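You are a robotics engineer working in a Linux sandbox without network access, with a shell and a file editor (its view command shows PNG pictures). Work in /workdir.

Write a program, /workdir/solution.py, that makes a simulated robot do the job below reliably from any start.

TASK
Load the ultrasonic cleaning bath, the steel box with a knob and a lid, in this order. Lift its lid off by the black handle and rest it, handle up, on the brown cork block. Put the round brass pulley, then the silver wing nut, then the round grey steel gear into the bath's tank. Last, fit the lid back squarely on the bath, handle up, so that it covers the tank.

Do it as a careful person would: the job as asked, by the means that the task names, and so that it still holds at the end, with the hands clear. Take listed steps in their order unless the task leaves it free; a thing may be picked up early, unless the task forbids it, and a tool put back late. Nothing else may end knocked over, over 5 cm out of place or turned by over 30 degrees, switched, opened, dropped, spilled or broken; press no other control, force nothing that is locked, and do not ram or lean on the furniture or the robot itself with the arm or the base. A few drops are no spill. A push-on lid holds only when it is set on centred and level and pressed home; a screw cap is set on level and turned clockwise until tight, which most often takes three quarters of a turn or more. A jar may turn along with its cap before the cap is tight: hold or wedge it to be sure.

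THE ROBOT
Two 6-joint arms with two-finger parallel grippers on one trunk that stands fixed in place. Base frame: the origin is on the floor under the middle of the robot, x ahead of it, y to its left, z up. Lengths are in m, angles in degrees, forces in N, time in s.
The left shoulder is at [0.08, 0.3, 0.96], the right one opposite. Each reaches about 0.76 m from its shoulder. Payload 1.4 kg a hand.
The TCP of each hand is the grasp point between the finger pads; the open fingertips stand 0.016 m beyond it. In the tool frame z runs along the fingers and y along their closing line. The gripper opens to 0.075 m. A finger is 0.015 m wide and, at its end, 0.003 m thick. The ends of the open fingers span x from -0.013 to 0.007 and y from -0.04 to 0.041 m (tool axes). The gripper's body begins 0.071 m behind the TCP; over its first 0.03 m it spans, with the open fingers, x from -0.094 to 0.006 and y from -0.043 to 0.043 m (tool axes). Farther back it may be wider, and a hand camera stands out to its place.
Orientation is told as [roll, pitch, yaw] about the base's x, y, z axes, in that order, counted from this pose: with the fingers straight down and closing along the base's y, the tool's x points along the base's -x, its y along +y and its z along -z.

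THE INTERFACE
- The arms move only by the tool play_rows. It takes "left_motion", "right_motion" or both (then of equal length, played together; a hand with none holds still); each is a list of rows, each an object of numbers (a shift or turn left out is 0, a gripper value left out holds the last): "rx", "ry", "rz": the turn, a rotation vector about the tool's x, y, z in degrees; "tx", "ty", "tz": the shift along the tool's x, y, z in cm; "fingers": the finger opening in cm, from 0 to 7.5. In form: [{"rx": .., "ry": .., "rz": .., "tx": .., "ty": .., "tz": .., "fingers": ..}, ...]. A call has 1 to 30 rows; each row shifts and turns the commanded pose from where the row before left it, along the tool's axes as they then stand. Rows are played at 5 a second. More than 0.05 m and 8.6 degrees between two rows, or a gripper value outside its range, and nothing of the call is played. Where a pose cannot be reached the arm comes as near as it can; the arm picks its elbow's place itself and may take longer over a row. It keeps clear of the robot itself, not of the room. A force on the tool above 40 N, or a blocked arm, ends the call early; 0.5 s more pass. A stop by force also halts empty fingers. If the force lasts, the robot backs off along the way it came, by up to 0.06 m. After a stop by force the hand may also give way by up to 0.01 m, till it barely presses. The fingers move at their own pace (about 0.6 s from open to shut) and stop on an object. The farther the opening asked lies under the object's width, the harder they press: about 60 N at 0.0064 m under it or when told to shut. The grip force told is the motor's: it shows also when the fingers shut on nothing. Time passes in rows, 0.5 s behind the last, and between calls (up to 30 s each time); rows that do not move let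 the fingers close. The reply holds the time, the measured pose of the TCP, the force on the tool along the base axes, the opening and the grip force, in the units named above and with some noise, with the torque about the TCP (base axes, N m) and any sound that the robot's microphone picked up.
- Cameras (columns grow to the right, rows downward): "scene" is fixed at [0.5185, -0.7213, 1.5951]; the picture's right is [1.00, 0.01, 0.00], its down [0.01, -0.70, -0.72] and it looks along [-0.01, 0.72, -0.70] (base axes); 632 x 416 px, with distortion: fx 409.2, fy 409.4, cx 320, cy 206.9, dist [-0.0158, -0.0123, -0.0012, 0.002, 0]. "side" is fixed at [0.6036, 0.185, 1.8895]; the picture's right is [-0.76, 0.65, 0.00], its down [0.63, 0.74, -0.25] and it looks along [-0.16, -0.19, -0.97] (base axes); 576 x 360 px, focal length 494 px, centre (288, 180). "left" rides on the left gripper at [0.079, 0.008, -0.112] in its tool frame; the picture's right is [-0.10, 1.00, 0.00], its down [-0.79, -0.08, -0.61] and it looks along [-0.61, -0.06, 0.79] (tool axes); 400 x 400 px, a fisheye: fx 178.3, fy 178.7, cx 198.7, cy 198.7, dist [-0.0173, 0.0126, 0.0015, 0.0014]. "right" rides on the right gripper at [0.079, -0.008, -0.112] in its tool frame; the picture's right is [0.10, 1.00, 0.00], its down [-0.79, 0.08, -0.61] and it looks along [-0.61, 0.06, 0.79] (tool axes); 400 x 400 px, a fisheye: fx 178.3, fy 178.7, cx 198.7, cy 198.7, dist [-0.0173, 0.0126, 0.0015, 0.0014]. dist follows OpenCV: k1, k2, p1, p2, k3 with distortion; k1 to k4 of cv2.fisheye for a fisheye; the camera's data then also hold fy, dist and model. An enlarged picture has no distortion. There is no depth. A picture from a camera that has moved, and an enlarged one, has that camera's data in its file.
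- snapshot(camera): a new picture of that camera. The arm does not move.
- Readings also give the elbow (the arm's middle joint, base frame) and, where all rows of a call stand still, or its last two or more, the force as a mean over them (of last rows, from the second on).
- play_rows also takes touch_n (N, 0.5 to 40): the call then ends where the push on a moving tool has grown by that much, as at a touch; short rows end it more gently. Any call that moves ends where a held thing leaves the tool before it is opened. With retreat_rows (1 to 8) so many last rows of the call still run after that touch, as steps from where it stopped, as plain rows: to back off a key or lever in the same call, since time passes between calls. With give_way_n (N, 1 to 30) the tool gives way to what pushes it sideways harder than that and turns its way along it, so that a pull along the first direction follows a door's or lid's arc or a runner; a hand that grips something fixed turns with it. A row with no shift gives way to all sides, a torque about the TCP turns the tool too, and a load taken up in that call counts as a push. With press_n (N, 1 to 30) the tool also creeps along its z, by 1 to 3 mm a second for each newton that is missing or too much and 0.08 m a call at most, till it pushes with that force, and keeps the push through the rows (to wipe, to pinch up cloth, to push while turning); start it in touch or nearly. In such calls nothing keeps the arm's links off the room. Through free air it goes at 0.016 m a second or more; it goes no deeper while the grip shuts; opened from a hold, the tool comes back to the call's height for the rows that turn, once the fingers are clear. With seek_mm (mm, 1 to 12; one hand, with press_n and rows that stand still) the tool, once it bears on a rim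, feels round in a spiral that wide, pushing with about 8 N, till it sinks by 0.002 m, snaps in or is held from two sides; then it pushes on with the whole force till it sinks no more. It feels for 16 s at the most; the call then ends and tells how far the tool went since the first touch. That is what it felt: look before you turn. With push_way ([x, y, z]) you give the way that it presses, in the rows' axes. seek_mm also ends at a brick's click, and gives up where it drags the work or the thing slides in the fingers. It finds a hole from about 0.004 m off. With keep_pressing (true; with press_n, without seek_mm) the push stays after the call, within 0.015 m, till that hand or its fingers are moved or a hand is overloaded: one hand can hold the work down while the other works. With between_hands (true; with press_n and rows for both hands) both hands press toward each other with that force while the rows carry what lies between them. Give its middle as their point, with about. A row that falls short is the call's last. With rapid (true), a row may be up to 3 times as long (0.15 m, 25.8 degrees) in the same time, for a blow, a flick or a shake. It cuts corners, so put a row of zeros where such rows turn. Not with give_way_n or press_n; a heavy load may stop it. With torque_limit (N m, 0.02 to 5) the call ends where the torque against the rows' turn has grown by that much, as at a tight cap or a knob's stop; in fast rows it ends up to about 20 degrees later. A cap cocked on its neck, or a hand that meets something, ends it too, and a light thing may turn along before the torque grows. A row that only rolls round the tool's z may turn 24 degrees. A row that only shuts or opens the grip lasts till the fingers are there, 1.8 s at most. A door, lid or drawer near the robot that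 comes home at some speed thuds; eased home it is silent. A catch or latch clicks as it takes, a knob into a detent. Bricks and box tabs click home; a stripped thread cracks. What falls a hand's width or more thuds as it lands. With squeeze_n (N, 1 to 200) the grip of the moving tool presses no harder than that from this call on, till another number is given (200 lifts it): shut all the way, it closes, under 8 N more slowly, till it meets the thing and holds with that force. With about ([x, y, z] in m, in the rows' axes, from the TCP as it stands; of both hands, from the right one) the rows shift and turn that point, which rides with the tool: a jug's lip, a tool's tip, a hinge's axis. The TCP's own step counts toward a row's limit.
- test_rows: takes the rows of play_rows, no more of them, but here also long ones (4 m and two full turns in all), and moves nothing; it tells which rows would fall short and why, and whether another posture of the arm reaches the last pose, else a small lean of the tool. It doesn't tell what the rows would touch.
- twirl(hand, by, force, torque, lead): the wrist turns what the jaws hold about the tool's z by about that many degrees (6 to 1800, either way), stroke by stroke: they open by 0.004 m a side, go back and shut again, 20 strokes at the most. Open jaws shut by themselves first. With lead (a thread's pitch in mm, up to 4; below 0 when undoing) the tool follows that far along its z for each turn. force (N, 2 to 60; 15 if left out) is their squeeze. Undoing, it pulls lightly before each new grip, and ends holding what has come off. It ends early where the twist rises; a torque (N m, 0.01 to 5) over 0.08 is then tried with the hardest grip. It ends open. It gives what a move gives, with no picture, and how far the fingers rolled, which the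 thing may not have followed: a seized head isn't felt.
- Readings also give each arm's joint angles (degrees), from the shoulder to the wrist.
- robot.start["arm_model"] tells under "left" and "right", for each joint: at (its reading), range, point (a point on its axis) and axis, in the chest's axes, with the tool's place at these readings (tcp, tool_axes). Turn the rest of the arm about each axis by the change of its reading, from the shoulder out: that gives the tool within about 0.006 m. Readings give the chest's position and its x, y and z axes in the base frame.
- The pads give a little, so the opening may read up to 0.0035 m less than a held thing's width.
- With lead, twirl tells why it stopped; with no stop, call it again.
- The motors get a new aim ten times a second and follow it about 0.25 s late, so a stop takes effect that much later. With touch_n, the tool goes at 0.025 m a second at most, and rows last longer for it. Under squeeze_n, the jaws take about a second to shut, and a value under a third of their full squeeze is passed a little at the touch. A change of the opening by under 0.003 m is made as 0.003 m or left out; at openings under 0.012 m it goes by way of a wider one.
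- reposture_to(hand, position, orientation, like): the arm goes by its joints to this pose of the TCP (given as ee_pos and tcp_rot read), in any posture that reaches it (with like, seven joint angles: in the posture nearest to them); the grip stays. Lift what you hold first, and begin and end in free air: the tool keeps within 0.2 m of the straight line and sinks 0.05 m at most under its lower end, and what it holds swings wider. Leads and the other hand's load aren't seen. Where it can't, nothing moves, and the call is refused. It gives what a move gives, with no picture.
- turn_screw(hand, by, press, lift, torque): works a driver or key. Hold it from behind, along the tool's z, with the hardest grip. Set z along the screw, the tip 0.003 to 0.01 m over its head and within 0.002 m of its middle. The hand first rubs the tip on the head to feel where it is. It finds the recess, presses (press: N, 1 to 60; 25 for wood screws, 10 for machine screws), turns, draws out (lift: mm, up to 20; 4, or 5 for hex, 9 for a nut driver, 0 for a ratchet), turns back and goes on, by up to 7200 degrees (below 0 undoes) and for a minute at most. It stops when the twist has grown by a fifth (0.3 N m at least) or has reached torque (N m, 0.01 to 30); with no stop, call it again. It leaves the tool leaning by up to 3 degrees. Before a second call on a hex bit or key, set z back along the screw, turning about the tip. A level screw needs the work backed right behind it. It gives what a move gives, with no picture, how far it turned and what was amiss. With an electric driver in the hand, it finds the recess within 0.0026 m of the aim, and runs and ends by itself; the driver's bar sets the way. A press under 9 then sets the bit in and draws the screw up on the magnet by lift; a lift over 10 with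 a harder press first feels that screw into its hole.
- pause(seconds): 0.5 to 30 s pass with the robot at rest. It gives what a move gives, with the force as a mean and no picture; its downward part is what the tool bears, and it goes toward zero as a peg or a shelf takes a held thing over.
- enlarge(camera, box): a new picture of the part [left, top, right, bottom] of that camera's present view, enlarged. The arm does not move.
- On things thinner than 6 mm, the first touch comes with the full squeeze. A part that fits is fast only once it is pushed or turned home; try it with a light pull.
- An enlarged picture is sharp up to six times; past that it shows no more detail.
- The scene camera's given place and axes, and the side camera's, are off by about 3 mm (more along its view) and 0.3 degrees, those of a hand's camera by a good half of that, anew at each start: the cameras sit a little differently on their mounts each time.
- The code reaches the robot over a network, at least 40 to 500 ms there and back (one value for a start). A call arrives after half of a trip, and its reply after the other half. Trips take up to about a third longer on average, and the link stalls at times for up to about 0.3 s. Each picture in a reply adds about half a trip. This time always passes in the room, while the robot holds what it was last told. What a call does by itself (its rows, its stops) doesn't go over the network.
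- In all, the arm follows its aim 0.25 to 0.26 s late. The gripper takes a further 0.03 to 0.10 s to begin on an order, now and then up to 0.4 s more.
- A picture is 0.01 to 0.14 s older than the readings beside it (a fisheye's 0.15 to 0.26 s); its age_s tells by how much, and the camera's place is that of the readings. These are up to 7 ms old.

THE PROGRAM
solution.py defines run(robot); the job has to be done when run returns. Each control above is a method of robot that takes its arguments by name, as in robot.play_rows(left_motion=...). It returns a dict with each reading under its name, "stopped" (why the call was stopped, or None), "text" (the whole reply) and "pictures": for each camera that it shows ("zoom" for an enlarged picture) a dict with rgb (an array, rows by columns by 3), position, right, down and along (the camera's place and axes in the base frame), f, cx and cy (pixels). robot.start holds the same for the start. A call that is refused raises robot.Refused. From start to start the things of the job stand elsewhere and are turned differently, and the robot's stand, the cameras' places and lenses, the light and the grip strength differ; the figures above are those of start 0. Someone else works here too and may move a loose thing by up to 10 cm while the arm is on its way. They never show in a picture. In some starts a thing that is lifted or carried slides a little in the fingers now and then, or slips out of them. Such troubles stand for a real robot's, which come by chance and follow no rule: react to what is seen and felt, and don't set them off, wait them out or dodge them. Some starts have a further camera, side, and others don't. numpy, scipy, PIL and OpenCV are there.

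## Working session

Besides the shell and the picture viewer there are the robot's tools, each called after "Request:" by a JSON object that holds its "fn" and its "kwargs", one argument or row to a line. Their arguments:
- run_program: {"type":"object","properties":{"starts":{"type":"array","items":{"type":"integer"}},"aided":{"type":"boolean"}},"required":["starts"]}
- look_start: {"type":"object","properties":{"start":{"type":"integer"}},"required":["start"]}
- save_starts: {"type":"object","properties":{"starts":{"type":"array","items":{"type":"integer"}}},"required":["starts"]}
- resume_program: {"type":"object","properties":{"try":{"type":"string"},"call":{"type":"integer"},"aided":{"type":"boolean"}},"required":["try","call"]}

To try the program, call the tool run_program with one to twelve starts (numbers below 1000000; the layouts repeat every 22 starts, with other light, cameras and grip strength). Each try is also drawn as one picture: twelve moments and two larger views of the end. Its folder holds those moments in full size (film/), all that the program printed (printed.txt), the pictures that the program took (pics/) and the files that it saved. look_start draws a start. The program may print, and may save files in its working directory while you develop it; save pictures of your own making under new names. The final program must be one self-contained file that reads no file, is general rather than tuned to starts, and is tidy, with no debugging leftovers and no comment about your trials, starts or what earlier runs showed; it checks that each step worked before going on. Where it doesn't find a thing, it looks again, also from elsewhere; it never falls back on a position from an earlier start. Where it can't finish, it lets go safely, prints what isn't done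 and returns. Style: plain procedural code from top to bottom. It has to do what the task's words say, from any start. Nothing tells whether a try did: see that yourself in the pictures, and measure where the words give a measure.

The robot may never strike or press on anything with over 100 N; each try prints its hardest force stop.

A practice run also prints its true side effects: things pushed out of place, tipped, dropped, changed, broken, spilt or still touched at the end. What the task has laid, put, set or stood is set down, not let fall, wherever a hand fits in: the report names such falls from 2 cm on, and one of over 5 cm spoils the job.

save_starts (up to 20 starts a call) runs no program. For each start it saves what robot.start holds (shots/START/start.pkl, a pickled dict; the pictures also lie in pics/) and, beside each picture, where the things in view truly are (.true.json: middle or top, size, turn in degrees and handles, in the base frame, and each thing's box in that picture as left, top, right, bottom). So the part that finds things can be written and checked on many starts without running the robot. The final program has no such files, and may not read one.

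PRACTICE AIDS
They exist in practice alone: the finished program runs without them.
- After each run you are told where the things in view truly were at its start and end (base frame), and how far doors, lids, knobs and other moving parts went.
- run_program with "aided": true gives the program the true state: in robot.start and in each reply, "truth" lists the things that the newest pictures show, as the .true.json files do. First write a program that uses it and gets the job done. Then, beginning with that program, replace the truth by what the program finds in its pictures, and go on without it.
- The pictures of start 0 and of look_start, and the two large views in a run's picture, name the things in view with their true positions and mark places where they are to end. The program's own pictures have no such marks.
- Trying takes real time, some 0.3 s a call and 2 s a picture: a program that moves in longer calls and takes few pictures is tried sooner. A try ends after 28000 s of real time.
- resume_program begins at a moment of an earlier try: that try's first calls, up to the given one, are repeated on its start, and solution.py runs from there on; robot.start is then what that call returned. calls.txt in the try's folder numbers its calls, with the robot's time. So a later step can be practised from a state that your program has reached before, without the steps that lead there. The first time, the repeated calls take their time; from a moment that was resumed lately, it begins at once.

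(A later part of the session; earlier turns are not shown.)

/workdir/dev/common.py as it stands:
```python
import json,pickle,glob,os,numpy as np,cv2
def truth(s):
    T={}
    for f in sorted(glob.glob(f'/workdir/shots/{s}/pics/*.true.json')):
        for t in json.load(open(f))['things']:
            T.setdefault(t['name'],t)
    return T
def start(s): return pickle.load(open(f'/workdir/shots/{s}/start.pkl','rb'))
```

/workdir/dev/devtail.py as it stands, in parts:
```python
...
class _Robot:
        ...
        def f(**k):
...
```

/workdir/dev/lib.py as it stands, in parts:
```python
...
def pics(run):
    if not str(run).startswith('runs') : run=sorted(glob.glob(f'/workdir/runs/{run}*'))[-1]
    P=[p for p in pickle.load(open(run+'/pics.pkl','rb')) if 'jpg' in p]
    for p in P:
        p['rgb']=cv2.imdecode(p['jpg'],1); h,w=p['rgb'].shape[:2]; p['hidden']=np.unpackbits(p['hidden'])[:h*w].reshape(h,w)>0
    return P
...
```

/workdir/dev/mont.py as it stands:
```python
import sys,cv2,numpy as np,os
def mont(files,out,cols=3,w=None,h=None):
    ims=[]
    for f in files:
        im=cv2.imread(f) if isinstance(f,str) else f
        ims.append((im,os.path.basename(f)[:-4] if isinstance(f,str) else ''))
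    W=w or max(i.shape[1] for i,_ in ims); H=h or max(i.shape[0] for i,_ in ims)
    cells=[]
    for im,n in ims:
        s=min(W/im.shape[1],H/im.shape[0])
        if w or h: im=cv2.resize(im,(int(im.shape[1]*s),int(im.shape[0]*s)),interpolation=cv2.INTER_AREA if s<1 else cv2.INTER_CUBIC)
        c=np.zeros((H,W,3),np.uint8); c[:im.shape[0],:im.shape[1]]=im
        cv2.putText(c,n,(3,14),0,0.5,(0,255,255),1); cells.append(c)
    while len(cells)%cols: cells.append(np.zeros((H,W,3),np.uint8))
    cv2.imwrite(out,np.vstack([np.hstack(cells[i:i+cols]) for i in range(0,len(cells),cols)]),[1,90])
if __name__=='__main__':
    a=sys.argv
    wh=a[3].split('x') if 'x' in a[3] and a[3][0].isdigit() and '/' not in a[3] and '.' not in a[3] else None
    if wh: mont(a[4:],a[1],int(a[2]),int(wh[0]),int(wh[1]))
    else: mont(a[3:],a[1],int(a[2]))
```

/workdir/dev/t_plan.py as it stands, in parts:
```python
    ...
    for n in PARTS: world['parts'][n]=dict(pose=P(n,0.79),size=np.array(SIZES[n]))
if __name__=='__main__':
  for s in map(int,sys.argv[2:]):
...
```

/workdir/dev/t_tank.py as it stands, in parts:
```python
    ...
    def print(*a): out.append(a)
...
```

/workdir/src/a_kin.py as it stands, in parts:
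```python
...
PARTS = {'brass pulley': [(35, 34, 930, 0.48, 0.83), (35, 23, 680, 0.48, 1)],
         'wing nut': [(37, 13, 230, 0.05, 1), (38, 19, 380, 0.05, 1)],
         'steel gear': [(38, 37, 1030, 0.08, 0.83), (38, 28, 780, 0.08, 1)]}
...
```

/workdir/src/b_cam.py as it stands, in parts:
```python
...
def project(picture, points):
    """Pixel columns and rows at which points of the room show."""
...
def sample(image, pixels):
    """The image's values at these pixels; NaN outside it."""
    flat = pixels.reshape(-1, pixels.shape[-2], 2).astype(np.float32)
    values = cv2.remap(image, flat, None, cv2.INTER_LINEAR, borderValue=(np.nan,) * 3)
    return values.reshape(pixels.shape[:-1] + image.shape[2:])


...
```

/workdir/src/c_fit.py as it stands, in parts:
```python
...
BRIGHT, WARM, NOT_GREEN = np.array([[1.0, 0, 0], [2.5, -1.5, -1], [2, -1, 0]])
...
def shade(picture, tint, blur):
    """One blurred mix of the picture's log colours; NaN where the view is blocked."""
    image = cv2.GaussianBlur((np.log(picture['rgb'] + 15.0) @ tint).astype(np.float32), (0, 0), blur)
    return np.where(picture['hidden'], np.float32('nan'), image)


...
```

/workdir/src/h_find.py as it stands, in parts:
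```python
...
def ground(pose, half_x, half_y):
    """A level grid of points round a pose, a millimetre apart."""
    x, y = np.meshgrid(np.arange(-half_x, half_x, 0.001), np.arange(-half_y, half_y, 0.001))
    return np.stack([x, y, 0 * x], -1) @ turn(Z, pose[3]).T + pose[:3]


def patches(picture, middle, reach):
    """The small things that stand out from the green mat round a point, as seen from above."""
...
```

View /workdir/dev/o.jpg

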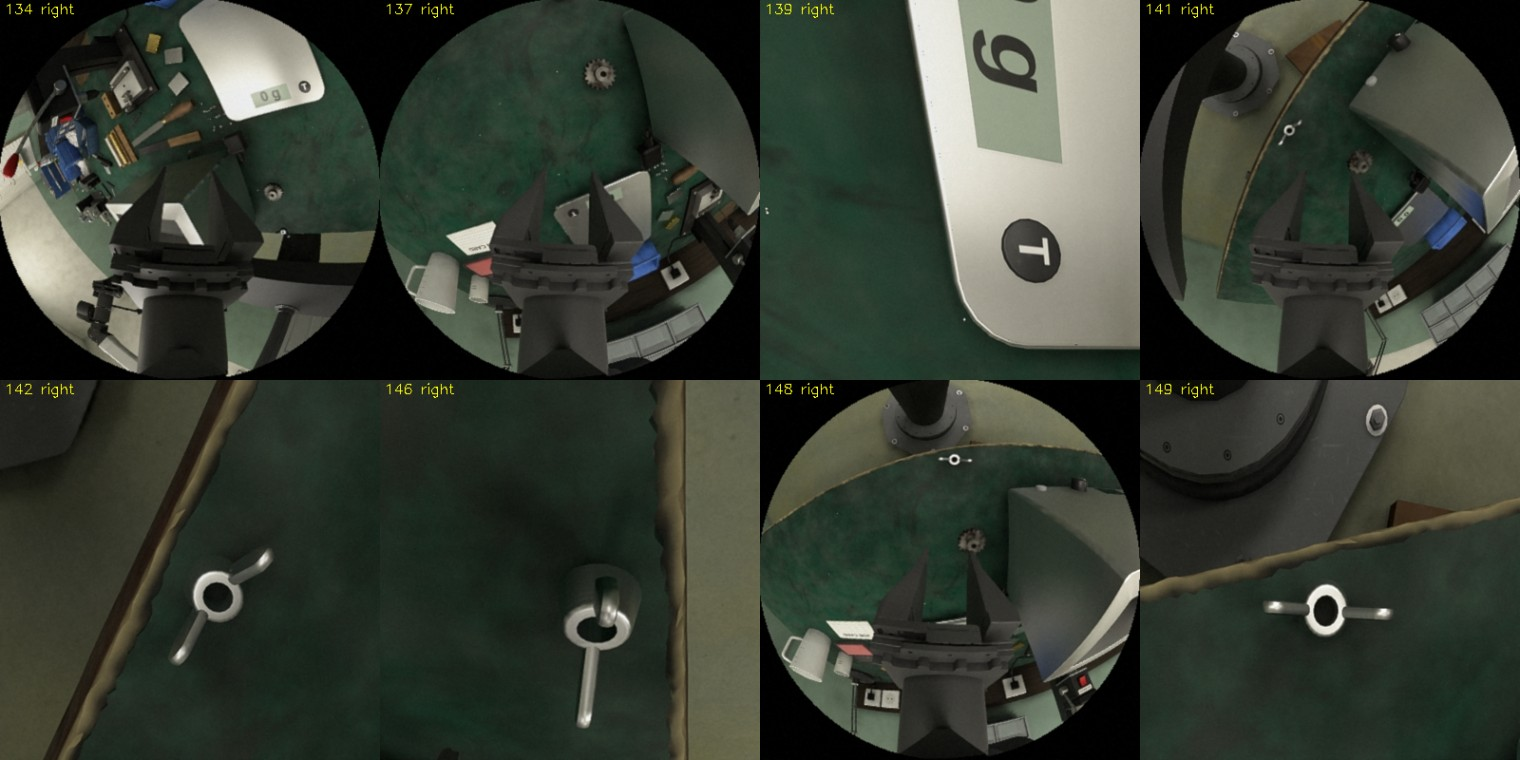

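```bash
cd /workdir; cat dev/t_patch.py; cat src/b_cam.py | sed -n 1,80p; grep -n "NOT_GREEN\|def shade" -A0 src/*.py; sed -n '/def shade/,/^def /p' src/c_fit.py
```

```text
exec(open('/workdir/dev/lib.py').read())
world.update(handled=set())
for r in sys.argv[1:]:
    for p in pics(r):
        if p['camera'] not in('left','right') or 'bath' not in p['things']: continue
        world['bath']=p['things']['bath']
        for n in PARTS:
            t=p['truth'].get(n)
            if not t or t['centre'][2]>0.8: continue
            c=np.r_[t['centre'][:2],0.788]; ray=c-p['position']; d=np.linalg.norm(ray)
            u=project(p,c[None])[0]
            if d>0.3 or -ray[2]/d<0.8 or u.min()<30 or u.max()>370 or p['hidden'][int(u[1]),int(u[0])]: continue
            fish=p.get('model')=='fisheye'
            F=patches(hide_bath(dict(p)),c,0.2 if fish else 0.05); F=[f for f in F if np.linalg.norm(f['pose'][:2]-c[:2])<0.035]
            F=likeliest(n,F,99)[:1]
            print(r,p['call'],'fish' if fish else 'zoom',n[-4:],'d%.2f'%d,[((f['pose'][:2]-c[:2])*1000,f['size']*1000,int(f['area']),round(float(f['warm']),2),round(float(unlikeness(n,f)),1)) for f in F])


# ---------------------------------------------------------------- cameras

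def project(picture, points):
    """Pixel columns and rows at which points of the room show."""
    x, y, z = np.moveaxis((points - picture['position']) @ picture['axes'], -1, 0)
    if picture.get('model') == 'fisheye':
        radius = np.hypot(x, y) + 1e-9
        angle = np.minimum(np.arctan2(radius, z), 1.5)
        gain = angle * np.polyval([*picture['dist'][::-1], 1], angle ** 2) / radius
        x, y = x * gain, y * gain
    else:
        x, y = np.clip([x, y] / np.maximum(z, 1e-3), -3, 3)
        if 'dist' in picture:
            k1, k2, p1, p2, k3 = picture['dist']
            r2 = x * x + y * y
            gain = np.polyval([k3, k2, k1, 1], np.minimum(r2, 1.2))
            x, y = x * gain + 2 * p1 * x * y + p2 * (r2 + 2 * x * x), y * gain + p1 * (r2 + 2 * y * y) + 2 * p2 * x * y
    return np.stack([picture['f'] * x + picture['cx'], picture.get('fy', picture['f']) * y + picture['cy']], -1)


def viewing_rays(picture, pixels):
    """The directions, in the camera's axes, in which these pixels look."""
    flat = (pixels - [picture['cx'], picture['cy']]) / [picture['f'], picture.get('fy', picture['f'])]
    if picture.get('model') != 'fisheye':
        return np.concatenate([flat, np.ones_like(flat[..., :1])], -1)
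    radius = angle = np.linalg.norm(flat, axis=-1, keepdims=True) + 1e-9
    for _ in range(8):
        angle = radius / np.polyval([*picture['dist'][::-1], 1], angle ** 2)
    return np.concatenate([flat * np.sin(angle) / radius, np.cos(angle)], -1)


def sample(image, pixels):
    """The image's values at these pixels; NaN outside it."""
    flat = pixels.reshape(-1, pixels.shape[-2], 2).astype(np.float32)
    values = cv2.remap(image, flat, None, cv2.INTER_LINEAR, borderValue=(np.nan,) * 3)
    return values.reshape(pixels.shape[:-1] + image.shape[2:])


def cover(picture, points):
    """Mask of the pixels within the hull of these points."""
    mask = np.zeros(picture['rgb'].shape[:2], np.uint8)
    hull = cv2.convexHull(np.clip(project(picture, points), -3000, 3000).astype(np.int32))
    return cv2.fillConvexPoly(mask, hull, 1) > 0


def camera_pose(arm, q, mount, error):
    """Where a hand camera truly is at the joint readings q."""
    p, R, _ = forward(arm, q + joint_error(arm, q, error))
    return p + R @ (mount[0] + error[15:]), R @ Rotation.from_rotvec(error[12:15]).as_matrix() @ mount[1]


def features(picture):
    """Viewing rays (in the camera's axes) and descriptors of a fisheye picture's key points."""
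    grey = (255 * (picture['rgb'].mean(2) / 255) ** 0.7).astype(np.uint8)
    sift = cv2.SIFT_create(contrastThreshold=0.015, enable_precise_upscale=True)
    keys, descriptors = sift.detectAndCompute(grey, cv2.erode(np.uint8(~picture['hidden']), np.ones((9, 9))))
    return viewing_rays(picture, np.array([key.pt for key in keys])), np.sqrt(descriptors / descriptors.sum(1, keepdims=True))


def fit_arm_error(arm, pictures):
    """The errors of an arm's readings that make its pictures agree, and how many matches bear them out."""
    found = [features(picture) for picture in pictures]
    matches = []
    for i, j in itertools.combinations(range(len(pictures)), 2):
        gaps = np.sqrt(np.maximum(2 - 2 * found[i][1] @ found[j][1].T, 1e-9))
        nearest, (first, second) = gaps.argmin(1), np.sort(gaps, 1)[:, :2].T
        good = (gaps.argmin(0)[nearest] == np.arange(len(nearest))) & (first < 0.8 * second)
        matches += [(i, j, *found[i][0][k], *found[j][0][nearest[k]]) for k in np.flatnonzero(good)]
    matches = np.array(matches)
    i, j = matches[:, :2].astype(int).T
    q = np.array([picture['joints'] for picture in pictures])

    def misses(error):
        position, axes = camera_pose(arm, q, arm['mount'], error)
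        a, b = np.einsum('nij,nj->ni', axes[i], matches[:, 2:5]), np.einsum('nij,nj->ni', axes[j], matches[:, 5:])
        line = position[j] - position[i]
        return (np.cross(a, b) * line).sum(1) / np.linalg.norm([np.cross(line, a), np.cross(line, b)], axis=(0, 2))

src/c_fit.py:25:BRIGHT, WARM, NOT_GREEN = np.array([[1.0, 0, 0], [2.5, -1.5, -1], [2, -1, 0]])
--
src/c_fit.py:33:def shade(picture, tint, blur):
--
src/h_find.py:113:    stark, warm, green = (sample(shade(picture, tint, size), pixels) for tint, size in ((NOT_GREEN, blur), (X - Z, blur), (Y - X, 3 * blur)))
--
src/h_find.py:193:        stark = sample(shade(picture, NOT_GREEN, 0.7), project(picture, spots[:, None, :3] + disc))
def shade(picture, tint, blur):
    """One blurred mix of the picture's log colours; NaN where the view is blocked."""
    image = cv2.GaussianBlur((np.log(picture['rgb'] + 15.0) @ tint).astype(np.float32), (0, 0), blur)
    return np.where(picture['hidden'], np.float32('nan'), image)


def contrast(picture, image, outline, p, R, width):
```

```bash
cd /workdir; cat dev/devtail.py; cat src/f_look.py
```

```text
import pickle as _pk, builtins as _b, time as _time
np.set_printoptions(linewidth=220,suppress=True,precision=1,legacy='1.25')
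_L=open('dev.txt','w'); _P=[]; _SEEN={}
def print(*a):
    t=' '.join(map(str,a)); _L.write('[%d %.0f] '%(_N[0],world.get('reading',{}).get('time_s',0))+t+'\n'); _L.flush()
    if t.startswith(('FAIL','STOP','Not done','SOUND','REACH','Done')): _b.print(t[:200])
_N=[0]; NOSIDE=2
class _Robot:
    def __init__(s,r):
        s.r=r; s.start=r.start; s.Refused=r.Refused
        if NOSIDE and int(r.start['pictures']['scene']['rgb'].sum())%NOSIDE==0: r.start['pictures'].pop('side',None); _L.write('no side\n')
    def __getattr__(s,n):
        def f(**k):
            _N[0]+=1; r=getattr(s.r,n)(**k)
            if r.get('stopped'): print('TEXT',r['text'][:900].replace('\n',' | '))
            for key in r:
                if 'sound' in key: print('SOUND',r[key])
                if 'reach' in key: print('REACH',key,r[key])
            for t in r.get('truth') or []:
                if t['name'] in ('bath lid','sanding block','ultrasonic bath',*PARTS):
                    o=_SEEN.get(t['name']); _SEEN[t['name']]=t
                    if o and t['name'] in ('sanding block','ultrasonic bath',*PARTS) and o['centre'][2]<0.8+0.1*(t['name'][0]=='u') and np.linalg.norm(np.subtract(o['centre'],t['centre'])[:2])>0.002 and abs(t['centre'][2]-o['centre'][2])<0.008: print('MOVED',t['name'],o['centre'],t['centre'],o['yaw'],t['yaw'])
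            return r
        return f
_prepare=prepare
def prepare(picture,arm=None):
    p=_prepare(picture,arm); return p
_snapshot,_enlarge=snapshot,enlarge
def _keep(p,camera):
    if p is not None: _P.append(dict(p,call=_N[0],camera=camera,jpg=cv2.imencode('.png',p['rgb'])[1],rgb=None,hidden=np.packbits(p['hidden']),things={**{k:v.copy() for k,v in world.items() if isinstance(v,np.ndarray)},**{k:v['pose'] for k,v in world['parts'].items()}},truth=dict(_SEEN)))
    return p
def snapshot(camera): return _keep(_snapshot(camera),camera)
def enlarge(camera,points): return _keep(_enlarge(camera,points),camera)
def watch(tag,pose,arm,name=None,held=None):
    if 'truth' not in world['robot'].start: return
    if tag in ('carry','lifted','bottom'): _keep(_snapshot(arm['name']),arm['name'])
    name=name or ('sanding block' if tag=='block' else 'bath lid'); t=_SEEN.get(name)
    if t is None: return
    if held is not None: p,R=hand_pose(arm); pose=np.r_[p+R@held,0,0,0]
    c=np.array(t['centre'])-[0,0,{'bath lid':0.013,'sanding block':-0.015}.get(name,0)]
    print('    TRUE',tag,(c-pose[:3])*1000,'yaw %.0f'%((t['yaw']-np.degrees(pose[3])+90)%180-90),'tilt',t['tilt'],'z',t['centre'][2])
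_run=run
def run(robot):
    t=_time.process_time()
    try: _run(_Robot(robot))
    finally:
        print('cpu',round(_time.process_time()-t),'drift',[np.degrees(a['aim']-read_joints(a)) for a in world['arms'].values()])
        _pk.dump(_P,open('pics.pkl','wb'))


# ---------------------------------------------------------------- looking

def prepare(picture, arm=None):
    """A picture with its camera's true pose, and the pixels masked that its own hand or the lens's rim hides."""
    picture = dict(picture, position=np.array(picture['position']), hidden=np.zeros(picture['rgb'].shape[:2], bool),
                   axes=np.array([picture['right'], picture['down'], picture['along']]).T)
    if arm is not None:
        p, R = read_pose(arm)
        body = np.vstack([rectangle(0.052, 0.055, -0.05, 0.02) - 0.044 * X, circle(0.04, -0.14) - 0.044 * X])
        for points in (finger(opening(arm), 1), finger(opening(arm), -1), body):
            picture['hidden'] |= cover(picture, place(np.vstack([points + 0.002 * step for step in (X, -X, Y, -Y, Z)]), p, R))
        if picture.get('model') == 'fisheye':
            rows, columns = np.indices(picture['hidden'].shape)
            picture['hidden'] |= np.hypot(columns - picture['cx'], rows - picture['cy']) > 0.475 * len(rows)
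        picture['joints'] = read_joints(arm)
        arm['mount'] = R.T @ (picture['position'] - p), R.T @ picture['axes']
        picture['position'], picture['axes'] = camera_pose(arm, picture['joints'], arm['mount'], arm['error'])
    return picture


def snapshot(camera):
    return prepare(world['robot'].snapshot(camera=camera)['pictures'][camera], world['arms'].get(camera))


def enlarge(camera, points):
    """An enlarged picture of the space round these points, or None if the camera doesn't face it."""
    arm, frame = world['arms'].get(camera), prepare(world['robot'].start['pictures'][camera])
    if arm is not None:
        frame['position'], frame['axes'] = camera_pose(arm, read_joints(arm), arm['mount'], arm['error'])
    pixels, size = project(frame, points), frame['rgb'].shape[1::-1]
    low, high = np.clip(pixels.min(0), 0, size).astype(int), np.clip(pixels.max(0) + 1, 0, size).astype(int)
    if (high - low).min() < 10:
        return None
    return prepare(world['robot'].enlarge(camera=camera, box=np.r_[low, high].tolist())['pictures']['zoom'], arm)


def around(pose, reach, rise=0.02):
    """Points that enclose the space within reach of a pose."""
    return np.vstack([circle(reach, z) for z in (-rise, rise)]) + pose[:3]


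def fixed_pictures(points):
    pictures = [enlarge(camera, points) for camera in world['robot'].start['pictures'] if camera not in world['arms']]
    return [picture for picture in pictures if picture is not None]


def sight(arm, q, points):
    """For a hand camera at joints q: how far within its free view each point lies (radians), and the rays from the camera to them."""
    p, R, _ = forward(arm, q)
    rays = points - (p + R @ arm['mount'][0])[..., None, :]
    own = rays @ R / np.linalg.norm(rays, axis=-1, keepdims=True)
    return np.minimum(1.05 - np.arccos(np.clip(own @ arm['mount'][1][:, 2], -1, 1)), np.arctan2(own[..., 0], own[..., 2]) + 0.5), rays


def survey_postures(arm, target, count):
    """Postures as unlike each other as can be, from all of which the hand camera looks down at the target."""
    q = np.radians(RNG.uniform([-40, -40, 30, -60, 35, -100], [75, 70, 140, 80, 145, 100], (60000, 6)))
    q = q[sight(arm, q, target)[0][:, 0] > 0.25]
    rays = sight(arm, q, target)[1][:, 0]
    distance = np.linalg.norm(rays, axis=1)
    q = q[np.argsort(2 * np.maximum(distance - 0.33, 0) - np.minimum(-rays[:, 2] / distance, 0.6))[:4000]]
    q = q[clearance(arm, q, hand_balls(0.075), obstacles(BENCH + 0.05)) > 0.065][:250]
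    chosen = list(q[:1])
    while 0 < len(chosen) < count:
        chosen.append(q[np.linalg.norm((q[:, None] - chosen) * [2, 1, 1, 1, 1, 0.5], axis=-1).min(1).argmax()])
    return sorted(chosen, key=lambda q: q[5])


def calibrate(arm, outline, pose):
    """Learn the errors of an arm's readings from its own camera, then tie the arm to a thing whose pose is known."""
    pictures = []
    for _ in range(3):
        for q in survey_postures(arm, pose[:3], 8):
            if travel(arm, q):
                pictures.append(snapshot(arm['name']))
        if len(pictures) < 5:
            continue
        arm['error'], matches = fit_arm_error(arm, pictures)
        for picture in pictures:
            picture['position'], picture['axes'] = camera_pose(arm, picture['joints'], arm['mount'], arm['error'])
        seen, score = fit_outline(pictures, outline, pose, [0.045, 0.045, 0.03, 0.06, 0, 0])
        arm['error'][0] -= arm['side'] * (pose[3] - seen[3])
        arm['base'] = pose[:3] - turn(Z, pose[3] - seen[3]) @ (seen[:3] - arm['base'])
        arm['calibrated'] = matches > 150 and score > 0.15
        print('calib', arm['name'], matches, round(score, 2), (pose - seen)[:4] * [1000, 1000, 1000, 57.3], np.degrees(arm['error'][:6]))  # DEV
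        if arm['calibrated']:
            break
    return arm['calibrated']
```

```bash
cd /workdir; cat > dev/t_mask.py <<'E'
exec(open('/workdir/dev/lib.py').read())
def masks(picture,middle,reach):
    grid = ground(np.r_[middle, 0], reach, reach)
    pixels = project(picture, grid)
    blur = max(0.5, 0.0004 * picture['f'] / np.linalg.norm(picture['position'] - middle))
    stark, warm, green = (sample(shade(picture, tint, size), pixels) for tint, size in ((NOT_GREEN, blur), (X - Z, blur), (Y - X, 3 * blur)))
    mat = cv2.morphologyEx(np.uint8(green > np.clip(np.nanpercentile(green, 90) / 2, 0.08, 0.16)), cv2.MORPH_OPEN, np.ones((9, 9)))
    bench = cv2.fillConvexPoly(np.zeros_like(mat), cv2.convexHull(cv2.findNonZero(mat)), 1)
    mask = bench * (stark > np.median(stark[mat > 0]) + 0.65)
    m2 = cv2.morphologyEx(mask, cv2.MORPH_CLOSE, cv2.getStructuringElement(cv2.MORPH_ELLIPSE, (5, 5)))
    rgb=np.nan_to_num(sample(picture['rgb'].astype(np.float32),pixels))[:,:,::-1].astype(np.uint8)
    g=lambda a: np.dstack([a]*3).astype(np.uint8)
    return [rgb,g(np.clip(np.nan_to_num(green)*300+100,0,255)),np.dstack([bench*100,mat*100,m2*255]).astype(np.uint8),g(np.clip((np.nan_to_num(stark)-np.median(stark[mat>0]))*100+50,0,255))]
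if __name__=='__main__':
    ims=[]
    for a in sys.argv[1:]:
        r,c,n=a.split(',')
        p=[p for p in pics(r) if p['call']==int(c)][0]
        name=[k for k in PARTS if n in k][0]
        m=p['things'][name][:3] if name in p['things'] else np.r_[p['truth'][name]['centre'][:2],0.788]
        ims+=[cv2.resize(i,(380,380),interpolation=cv2.INTER_NEAREST) for i in masks(p,m,0.05)]
        print([((f['pose'][:2]-m[:2])*1000,f['size']*1000,f['area']) for f in patches(p,m,0.05)])
    mont(ims,'/workdir/dev/o.jpg',4,380,380)
E
python3 dev/t_mask.py 016_start8,146,wing 016_start8,155,wing 016_start8,149,wing
```

```text
[(array([-2.1, 19.4]), array([45.1, 13.9]), np.int64(257))]
[(array([-0.4, 15.4]), array([46.1, 14. ]), np.int64(266))]
[(array([0.6, 0.2]), array([39.1, 13. ]), np.int64(192))]
```

View /workdir/dev/o.jpg

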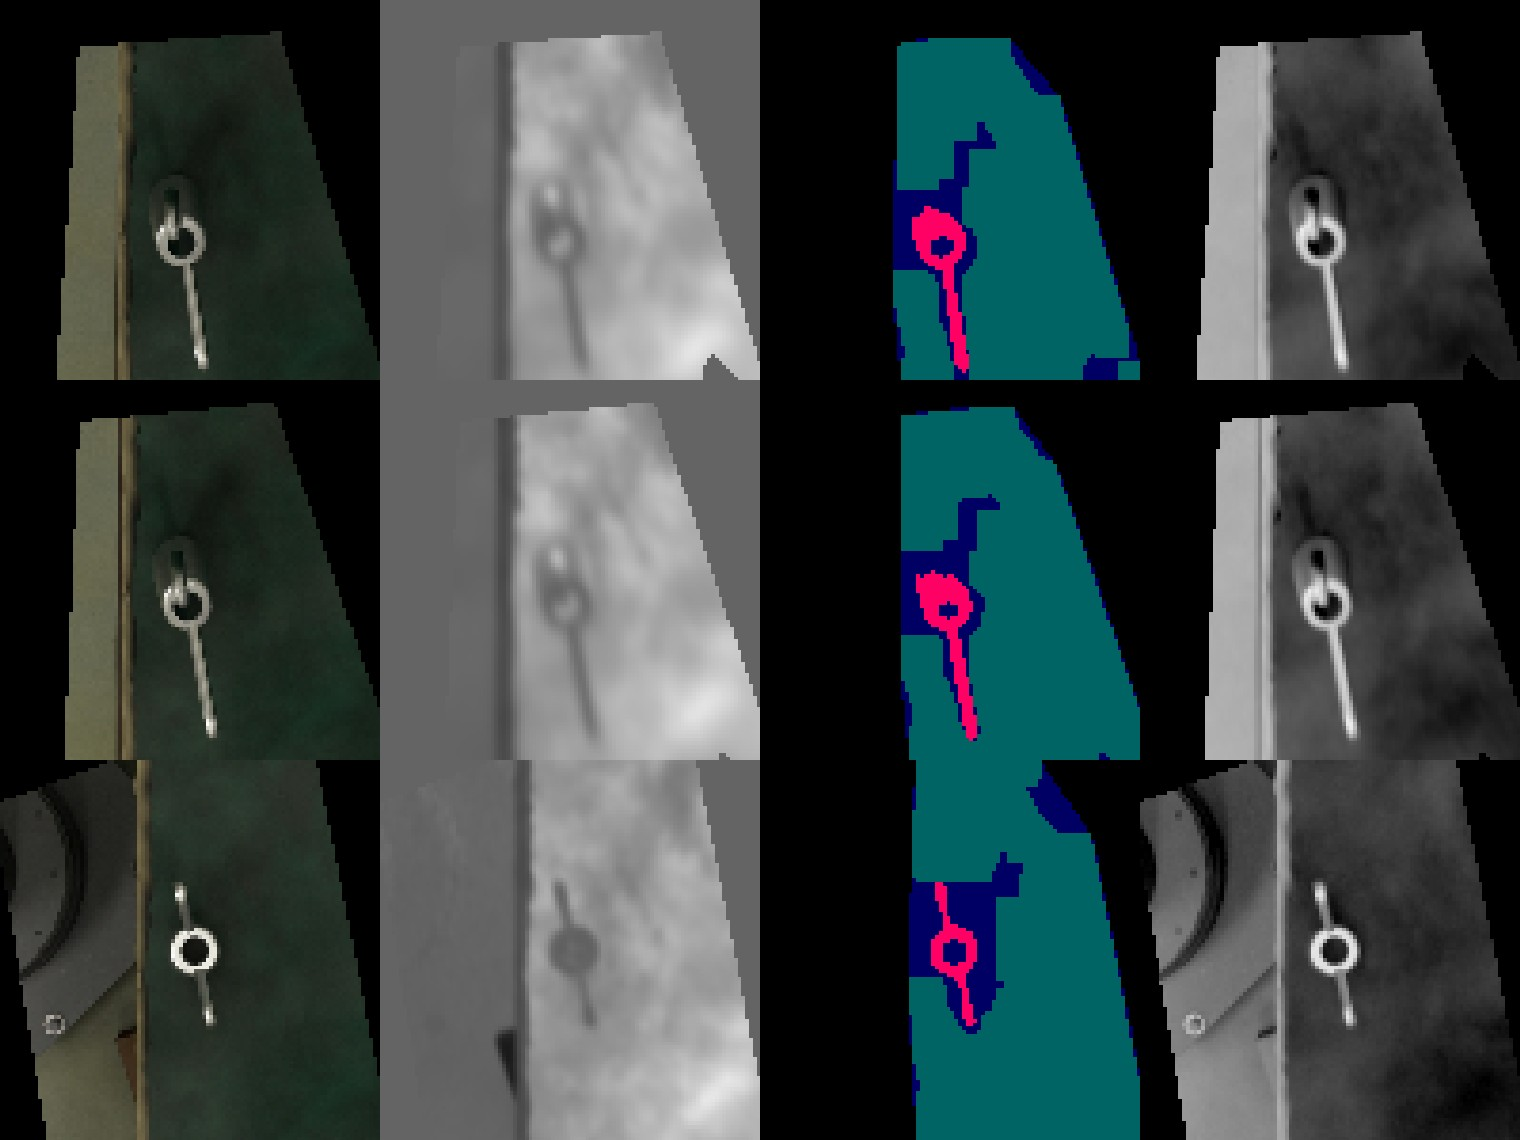

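```bash
cd /workdir; for r in runs/01[4-6]*; do echo "== $r"; sed 's/array//g; s/  */ /g; s/\[ /[/g' $r/dev.txt | grep -A9 ' near \[' | grep ' near \[\|crossed\|touch\|grip\|TRUE lifted' | sed 's/^\[[0-9 ]*\] *//' | tr '\n' ' ' | sed 's/ near \[/\nnear [/g' | cut -c1-230; echo; done | grep -v '^$' | grep -v 'TRUE$'| head -90
```

```text
== runs/014_start0
near [-1.8 3.6 2. ] yaw -59 tilt 0 z 0.79 crossed [-0.5 4.7 3.1] touch True 0.02 [2.6 -0.5 -3.7] [4.0, 0.1, 4.9] grip 0.0323 59.7 [2.1 -0.4 0.1] [-1.1 0. 9.6] TRUE lifted [-1.2 -1.5 -2.8] yaw 68 tilt 1 z 0.84
near [-3. 3.1 2. ] yaw -1 tilt 0 z 0.79 crossed [-1.4 2.3 6.8] touch True 0.02 [2.5 0.3 -6.2] [-0.8, -0.9, 3.8] grip 0.0115 60.1 [3.5 0.9 -1.2] [-0.5 0. 9.4] TRUE lifted [-0.5 0.9 -4.2] yaw 60 tilt 3 z 0.837
near [-1.2 1.4 1. ] yaw -53 tilt 0 z 0.789 crossed [-0.2 -2. 0.8] touch True 0.02 [-0.2 0.1 -2.1] [-2.6, 0.8, 5.4] grip 0.0364 59.6 [0.1 1.1 3.3] [-3.4 -0. 10.2] TRUE lifted [-2.4 1. -3.7] yaw -12 tilt 0 z 0.831 
== runs/014_start11
near [4.3 1.7 2. ] yaw 16 tilt 0 z 0.79 crossed [2.6 3.5 -1.1] touch True 0.02 [1.1 -2.3 -4.9] [3.8, -3.3, 6.0] grip 0.0325 56.2 [2.2 -3.8 0.6] [1. 0. 8.6] TRUE lifted [2.8 0.7 1.7] yaw -22 tilt 2 z 0.84
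near [2.2 -0. 2. ] yaw -1 tilt 0 z 0.79 crossed [1.7 1.8 2. ] touch True 0.02 [-0.8 -0.5 -5.9] [-10.0, 4.7, 17.1] grip 0.0 43.6 [-1. -0.4 -0.1] [2.2 0. 17. ] TRUE lifted [6.6 3.4 -44.7] yaw -33 tilt 0 z 0.79
near [4. -1.2 2. ] yaw 3 tilt 0 z 0.79 crossed [1.9 1.7 3. ] touch True 0.02 [1.3 -1.6 -6.3] [-10.4, 5.7, 16.6] grip 0.001 56.8 [1.2 -1.5 -1.2] [3.5 0. 14.3] TRUE lifted [10.5 -1.5 -45.7] yaw -35 tilt 0 z 0.79
near [-58.2 87.3 2. ] yaw 3 tilt 0 z 0.79 crossed [2.6 4.6 -1.9] touch True 0.02 [0.9 -1.3 -4. ] [1.9, -1.7, 5.6] grip 0.0367 57.6 [0.2 -1.1 1.4] [-3.1 0. 10.2] TRUE lifted [-59.4 82.6 -43.7] yaw -35 tilt 0 z 0.79 
== runs/014_start6
near [-1.3 -0.5 2. ] yaw 26 tilt 0 z 0.79 crossed [-1.6 3.6 1.4] touch True 0.025 [2.1 -0.1 -7.6] [-0.8, -0.3, 4.9] grip 0.0325 49.7 [3.7 0.7 -2.1] [0.6 0. 8.8] TRUE lifted [-1. -2.7 2.6] yaw 43 tilt 2 z 0.84
near [2.7 1.3 2. ] yaw -46 tilt 0 z 0.79 crossed [3. 2.4 1.4] touch True 0.02 [0.4 -0.4 -4.1] [2.2, -1.6, 5.9] grip 0.0328 50.3 [-0.3 0.4 1. ] [-3.5 -0. 10.5] TRUE lifted [-0.5 -1.3 -0.6] yaw -80 tilt 2 z 0.838
near [3.3 1.2 2. ] yaw -4 tilt 0 z 0.79 crossed [1.8 2.4 2.4] touch True 0.02 [1.3 -0.5 -5.6] [-5.4, 1.1, 9.2] grip 0.0112 49.5 [1.1 -0.2 0.1] [1.4 0. 13.5] TRUE lifted [1.3 -0.3 -2. ] yaw -28 tilt 7 z 0.839
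near [5.3 1. 1. ] yaw 48 tilt 0 z 0.789
near [3.9 -2.7 1. ] yaw -87 tilt 0 z 0.789 crossed [0. 0.8 2.7] touch True 0.025 [-0.7 0.1 -8. ] [2.8, -2.6, 5.3] grip 0.0361 49.9 [-0.7 0.2 -3.3] [-0.8 0. 13.8] TRUE lifted [4.8 -3.1 4.1] yaw -31 tilt 4 z 0.841 
== runs/014_start9
near [0.2 3.6 2. ] yaw 6 tilt 0 z 0.79 crossed [1.3 -1.9 3.1] touch True 0.02 [3.7 -0.4 -3.4] [4.1, -0.6, 6.3] grip 0.0327 60.0 [3.2 -0.5 0.8] [-0.4 -0. 8.8] TRUE lifted [-2.3 4. -2.9] yaw 87 tilt 2 z 0.836
near [-0.3 4.7 2. ] yaw 0 tilt 0 z 0.79 crossed [1.7 1.9 4.9] touch True 0.02 [3.3 -1.3 -4.1] [-1.9, 0.6, 5.4] grip 0.0114 59.6 [4.3 -1.8 0.4] [-1. 0. 9.1] TRUE lifted [-2.8 3.1 -4.6] yaw 34 tilt 3 z 0.839
near [-1.4 5.8 1. ] yaw 30 tilt 0 z 0.789 crossed [-0.8 -1. 0.5] touch True 0.015 [-0.6 0.3 -0.7] [-1.2, 0.1, 5.8] grip 0.0365 59.8 [-2.5 0.5 4.5] [-5.9 0. 9.4] TRUE lifted [-3.3 5.7 -4.7] yaw -20 tilt 1 z 0.836 
== runs/015_start11
near [2.9 1.7 2. ] yaw 3 tilt 0 z 0.79 crossed [1.8 2.9 -1.5] touch True 0.02 [-0. 1.4 -5.9] [1.9, 0.4, 6.2] grip 0.0325 57.1 [0.1 1.9 -0.2] [-3.9 -0. 11.3] TRUE lifted [2. 1.1 2.9] yaw -22 tilt 0 z 0.841
near [-1.1 2.9 2. ] yaw 0 tilt 0 z 0.79 crossed [0.1 1.5 3.8] touch True 0.025 [0.5 -0.1 -8.7] [-12.7, 3.2, 20.9] grip 0.0115 57.1 [0.4 -0.2 -3.2] [-2. 0. 11.] TRUE lifted [-0.3 -1. -0. ] yaw 0 tilt 4 z 0.837
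near [1.8 1.2 1. ] yaw -33 tilt 0 z 0.789 crossed [-1. 3.1 -0. ] touch True 0.025 [0.9 -1.8 -9.4] [-1.9, 0.1, 5.4] grip 0.0367 56.7 [1.5 -1.4 -3.5] [-6.7 -0. 13.7] TRUE lifted [1.6 -0.3 3. ] yaw 61 tilt 1 z 0.843 
== runs/015_start13
near [3.3 -10.8 2. ] yaw -40 tilt 0 z 0.79 crossed [0.3 -5.6 4.9] touch True 0.025 [2. -0.7 -8. ] [-8.2, -0.3, 4.3] grip 0.0323 51.2 [2.3 -0.2 -2.4] [1.6 0. 12.3] TRUE lifted [1.4 -8.6 -1.3] yaw 19 tilt 3 z 0.838 touch True 0.025 
near [2.2 -5.3 2. ] yaw 7 tilt 0 z 0.79 crossed [-1. 2.5 4.8] touch True 0.025 [-0.3 -0.5 -6.9] [-0.7, -0.6, 5.3] grip 0.0323 51.3 [0.4 -0.2 -1.4] [-0. 0. 13.2] TRUE lifted [1.4 -9. -2.5] yaw 19 tilt 2 z 0.844
near [7.1 -6.8 2. ] yaw 0 tilt 0 z 0.79 crossed [1.1 2.8 2.7] touch True 0.02 [0.9 -0.7 -3.7] [0.0, 0.4, 6.9] grip 0.0116 50.8 [-0.2 -0.7 0.5] [-4.7 -0. 8.2] TRUE lifted [6. -9.1 -1.6] yaw -72 tilt 1 z 0.841 touch True 0.025 [1.9 
near [4.5 -7. 1. ] yaw -10 tilt 0 z 0.789 crossed [1. 2.1 2.4] touch True 0.02 [3. 0.5 -4.1] [3.7, -0.2, 5.8] grip 0.0364 51.0 [2.9 0.8 0.9] [-0.7 -0. 8.8] TRUE lifted [3.4 -8.8 -3.3] yaw -2 tilt 1 z 0.837 touch True 0.025 [1.9 -0
== runs/015_start14
near [-4.2 15. 2. ] yaw -21 tilt 0 z 0.79 crossed [-1.5 4.9 2.3] touch True 0.02 [3.8 0.6 -5.6] [-2.4, 0.1, 3.9] grip 0.0322 50.6 [5.2 1.4 -1.2] [1.6 -0. 7.7] TRUE lifted [-4.9 10.8 -0.2] yaw -26 tilt 2 z 0.837
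near [0.7 17. 2. ] yaw -0 tilt 0 z 0.79 crossed [1.6 3.7 6.1] touch True 0.02 [3.2 0.6 -6.5] [0.7, -0.2, 6.5] grip 0.0116 49.9 [1.7 0.7 -2.3] [-2.2 0. 8.9] TRUE lifted [-1.4 13.3 -2.5] yaw 50 tilt 1 z 0.844
near [-0.6 13.3 1. ] yaw -9 tilt 0 z 0.789 crossed [1.3 0.4 1.7] touch True 0.02 [1.4 1. -3.6] [4.6, -0.5, 6.1] grip 0.0365 49.8 [0.9 1.5 0.5] [-2.8 -0. 9.3] TRUE lifted [-3.2 12.4 -2.8] yaw 82 tilt 1 z 0.835 
== runs/015_start2
near [3.3 2.5 2. ] yaw 14 tilt 0 z 0.79 crossed [0.1 5. 2.1] touch True 0.02 [3.2 -0.2 -5.4] [2.0, 0.9, 4.4] grip 0.0323 58.0 [3.7 -0.4 -1.9] [0.5 0. 8.9] TRUE lifted [1.6 -0.2 0.7] yaw -28 tilt 1 z 0.839
near [3.3 -2.1 2. ] yaw -0 tilt 0 z 0.79 crossed [3.2 -1.2 4.4] touch True 0.02 [4.3 0. -4.8] [-2.1, -0.1, 5.1] grip 0.0114 58.0 [3.1 0.6 -0.7] [-0.6 0. 8.6] TRUE lifted [-0.5 0.7 -2.3] yaw 12 tilt 1 z 0.835
near [2.5 2.1 1. ] yaw -4 tilt 0 z 0.789 crossed [-3.3 3.1 7.9] touch True 0.025 [1. 0.1 -7.1] [-3.9, -0.4, 9.5] grip 0.0364 58.3 [0.2 0.4 -2. ] [-2.4 0. 10.5] TRUE lifted [1.6 -0.7 -5.4] yaw 86 tilt 1 z 0.842 
== runs/015_start5
near [4.1 5.4 2. ] yaw 1 tilt 0 z 0.79 crossed [-0.6 6.8 2.5] touch True 0.02 [1.8 0.2 -3.8] [-2.5, -0.6, 5.6] grip 0.0325 55.0 [1.1 0.1 0.6] [-1.9 -0. 10.2] TRUE lifted [4.3 0.6 -1.1] yaw -64 tilt 1 z 0.837
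near [3.7 1.4 2. ] yaw 0 tilt 0 z 0.79 crossed [2.7 0.9 2.7] touch True 0.02 [5.4 2.3 -3.6] [1.0, -0.2, 6.4] grip 0.0116 54.6 [5.8 2.7 1.7] [-1. -0. 8.6] TRUE lifted [0.9 0.4 -3.4] yaw -39 tilt 1 z 0.838
near [5. 1.5 1. ] yaw 10 tilt 0 z 0.789 crossed [-0.4 2.6 2.2] touch True 0.02 [2.4 1. -3.3] [-1.0, -0.5, 6.0] grip 0.0367 55.1 [1.5 1.2 1.2] [-1.9 0. 8.8] TRUE lifted [3.9 0.3 -3.4] yaw 87 tilt 0 z 0.841 
== runs/015_start7
near [-0.4 -2.4 2. ] yaw 11 tilt 0 z 0.79 crossed [-2.6 4.6 5.4] touch True 0.02 [1.2 0.6 -3.5] [1.8, 1.3, 7.2] grip 0.0322 52.0 [0.9 -0.3 0.2] [-3.5 0. 9.1] TRUE lifted [-2. -5.6 -3.6] yaw -39 tilt 1 z 0.841
near [3.2 -3.9 2. ] yaw -7 tilt 0 z 0.79 crossed [1.7 -3.7 2.8] touch True 0.015 [-0.1 1.1 -0.7] [-0.8, -1.2, 5.4] grip 0.0117 51.8 [-0.9 0.5 3.7] [-6.4 0. 10.9] TRUE lifted [1. -0.1 -4.3] yaw -50 tilt 6 z 0.84
near [1.1 -2.8 1. ] yaw -18 tilt 0 z 0.789 crossed [-0.5 -1.6 2.3] touch True 0.02 [-0.4 0.1 -2.4] [3.0, 1.5, 7.2] grip 0.0367 52.6 [-0.3 0.1 3.6] [-4. 0. 9.1] TRUE lifted [-0.6 -1.9 -4.8] yaw 79 tilt 0 z 0.838 
== runs/016_start1
near [8.9 -3.9 2. ] yaw -1 tilt 0 z 0.79 crossed [-1.5 1.3 2.5] touch True 0.015 [0.9 -0.6 -1.1] [6.6, -0.4, 5.6] grip 0.0323 57.3 [0.3 -0.5 2.5] [-4.4 0. 9.2] TRUE lifted [6.8 -5.4 -4.1] yaw -28 tilt 1 z 0.838
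near [9.8 -3.2 2. ] yaw -1 tilt 0 z 0.79 crossed [2.6 1.2 3.9] touch True 0.02 [0.7 -0.2 -4.4] [4.4, -0.8, 6.5] grip 0.0116 57.9 [1.1 0. -0.1] [-2.9 0. 9. ] TRUE lifted [6. -2.8 -3.8] yaw 37 tilt 1 z 0.838
near [9.3 -0.6 1. ] yaw 13 tilt 0 z 0.789 crossed [0.9 3. 1.2] touch True 0.02 [4.2 -2. -3.6] [3.6, -0.2, 5.6] grip 0.0363 58.0 [4.4 -2.1 2.9] [1.1 0. 8.6] TRUE lifted [7.7 -4.4 -4.5] yaw 79 tilt 2 z 0.832 
== runs/016_start10
near [6.3 -2.7 2. ] yaw 2 tilt 0 z 0.79 crossed [1.6 3.4 0.8] touch True 0.02 [2.7 -1.7 -2.1] [-1.1, 0.6, 4.7] grip 0.0328 52.8 [3.2 -1.1 1.8] [0. -0. 9.] TRUE lifted [4.5 -3.1 -1. ] yaw -3 tilt 1 z 0.842
near [6.3 -2.5 2. ] yaw 1 tilt 0 z 0.79 crossed [0.2 1.7 -0.9] touch True 0.015 [0.4 -0.1 -0.4] [0.0, 0.4, 6.2] grip 0.0117 53.2 [-0.6 -0.9 5.9] [-3.9 0. 9.2] TRUE lifted [6.6 -4.3 -4.4] yaw -53 tilt 0 z 0.828
near [7.5 -2.8 1. ] yaw 17 tilt 0 z 0.789 crossed [-1.5 3.9 1.2] touch True 0.015 [-0.2 -0.3 -0.8] [2.1, -0.3, 6.3] grip 0.0363 52.9 [0.2 -0.9 3. ] [-4.1 0. 9.2] TRUE lifted [5.6 -5.1 -3.3] yaw -70 tilt 1 z 0.837 
== runs/016_start13
near [9.1 -6.6 2. ] yaw 25 tilt 0 z 0.79 crossed [0.6 -0.3 3.3] touch True 0.02 [2.2 0. -4.9] [0.8, -0.2, 4.6] grip 0.0326 50.8 [3. -0.5 -1.3] [1.7 0. 11.8] TRUE lifted [6.6 -6.3 -0.6] yaw 17 tilt 0 z 0.845 
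== runs/016_start17
near [1.3 6.8 2. ] yaw -20 tilt 0 z 0.79 crossed [-0.3 3.8 2.6] touch True 0.02 [3.4 -0.3 -6.3] [0.3, -0.2, 2.9] grip 0.0324 53.1 [3.2 -0.6 -1.2] [-0. 0. 9.1] TRUE lifted [0.2 4. -0.8] yaw 14 tilt 1 z 0.842
near [2.8 7.5 2. ] yaw -1 tilt 0 z 0.79 crossed [3.8 -0.4 4.4] touch True 0.02 [2. -0.7 -3.8] [2.0, 0.0, 5.6] grip 0.0114 53.0 [1.2 -1.2 0.3] [-2.2 -0. 8.9] TRUE lifted [-1.5 8.1 -3.6] yaw -51 tilt 1 z 0.842
near [3.2 7.1 1. ] yaw 58 tilt 0 z 0.789 crossed [0.3 3.4 2.4] touch True 0.02 [1.5 -1.7 -5.7] [1.1, -0.1, 3.9] grip 0.0363 52.8 [0.2 -1.8 -1. ] [-2.2 0. 10.9] TRUE lifted [2.3 4.8 -1.5] yaw -15 tilt 1 z 0.843 
== runs/016_start18
near [-1.4 4.1 2. ] yaw -6 tilt 0 z 0.79 crossed [-0.5 3.7 5.1] touch True 0.02 [1.2 0.2 -6.4] [2.6, -0.5, 5.9] grip 0.0322 54.1 [1.1 -0.2 -1.4] [-3.5 0. 9.1] TRUE lifted [-1.4 0.3 -1.5] yaw 59 tilt 0 z 0.842
near [-1.6 0.1 2. ] yaw -1 tilt 0 z 0.79 crossed [0.6 -0.7 4.5] touch True 0.02 [0.1 0. -3.8] [-9.6, -3.7, 16.9] grip 0.0129 54.5 [-0.1 0.8 2.2] [-2.4 -0. 11.2] TRUE lifted [-3.3 3.4 -5.2] yaw 18 tilt 3 z 0.832
near [0.4 2.5 1. ] yaw 52 tilt 0 z 0.789 crossed [0.4 1.5 0.8] touch True 0.015 [0. -0.5 -1.2] [6.4, -0.2, 6.4] grip 0.0367 53.7 [0.3 -0.5 2.7] [-3.5 0. 9.1] TRUE lifted [-0.9 1.3 -3.2] yaw -1 tilt 1 z 0.838 
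== runs/016_start8
near [-6.6 4.1 2. ] yaw -31 tilt 0 z 0.79 crossed [-2. 4.4 5.2] touch True 0.025 [1.3 0.7 -8.8] [-4.2, -1.7, 5.3] grip 0.0327 51.1 [0.4 -0.1 -3.8] [-3. 0. 10.] TRUE lifted [-5.1 -0.7 -0. ] yaw -33 tilt 1 z 0.846
near [-6.1 3. 2. ] yaw -1 tilt 0 z 0.79
near [-5.6 -2.1 2. ] yaw -0 tilt 0 z 0.79
near [-7.2 1. 2. ] yaw 1 tilt 0 z 0.79
near [-5.6 2.8 2. ] yaw 0 tilt 0 z 0.79
near [-5. 2.8 2. ] yaw 1 tilt 0 z 0.79
near [-7.3 0.2 2. ] yaw 1 tilt 0 z 0.79 
```

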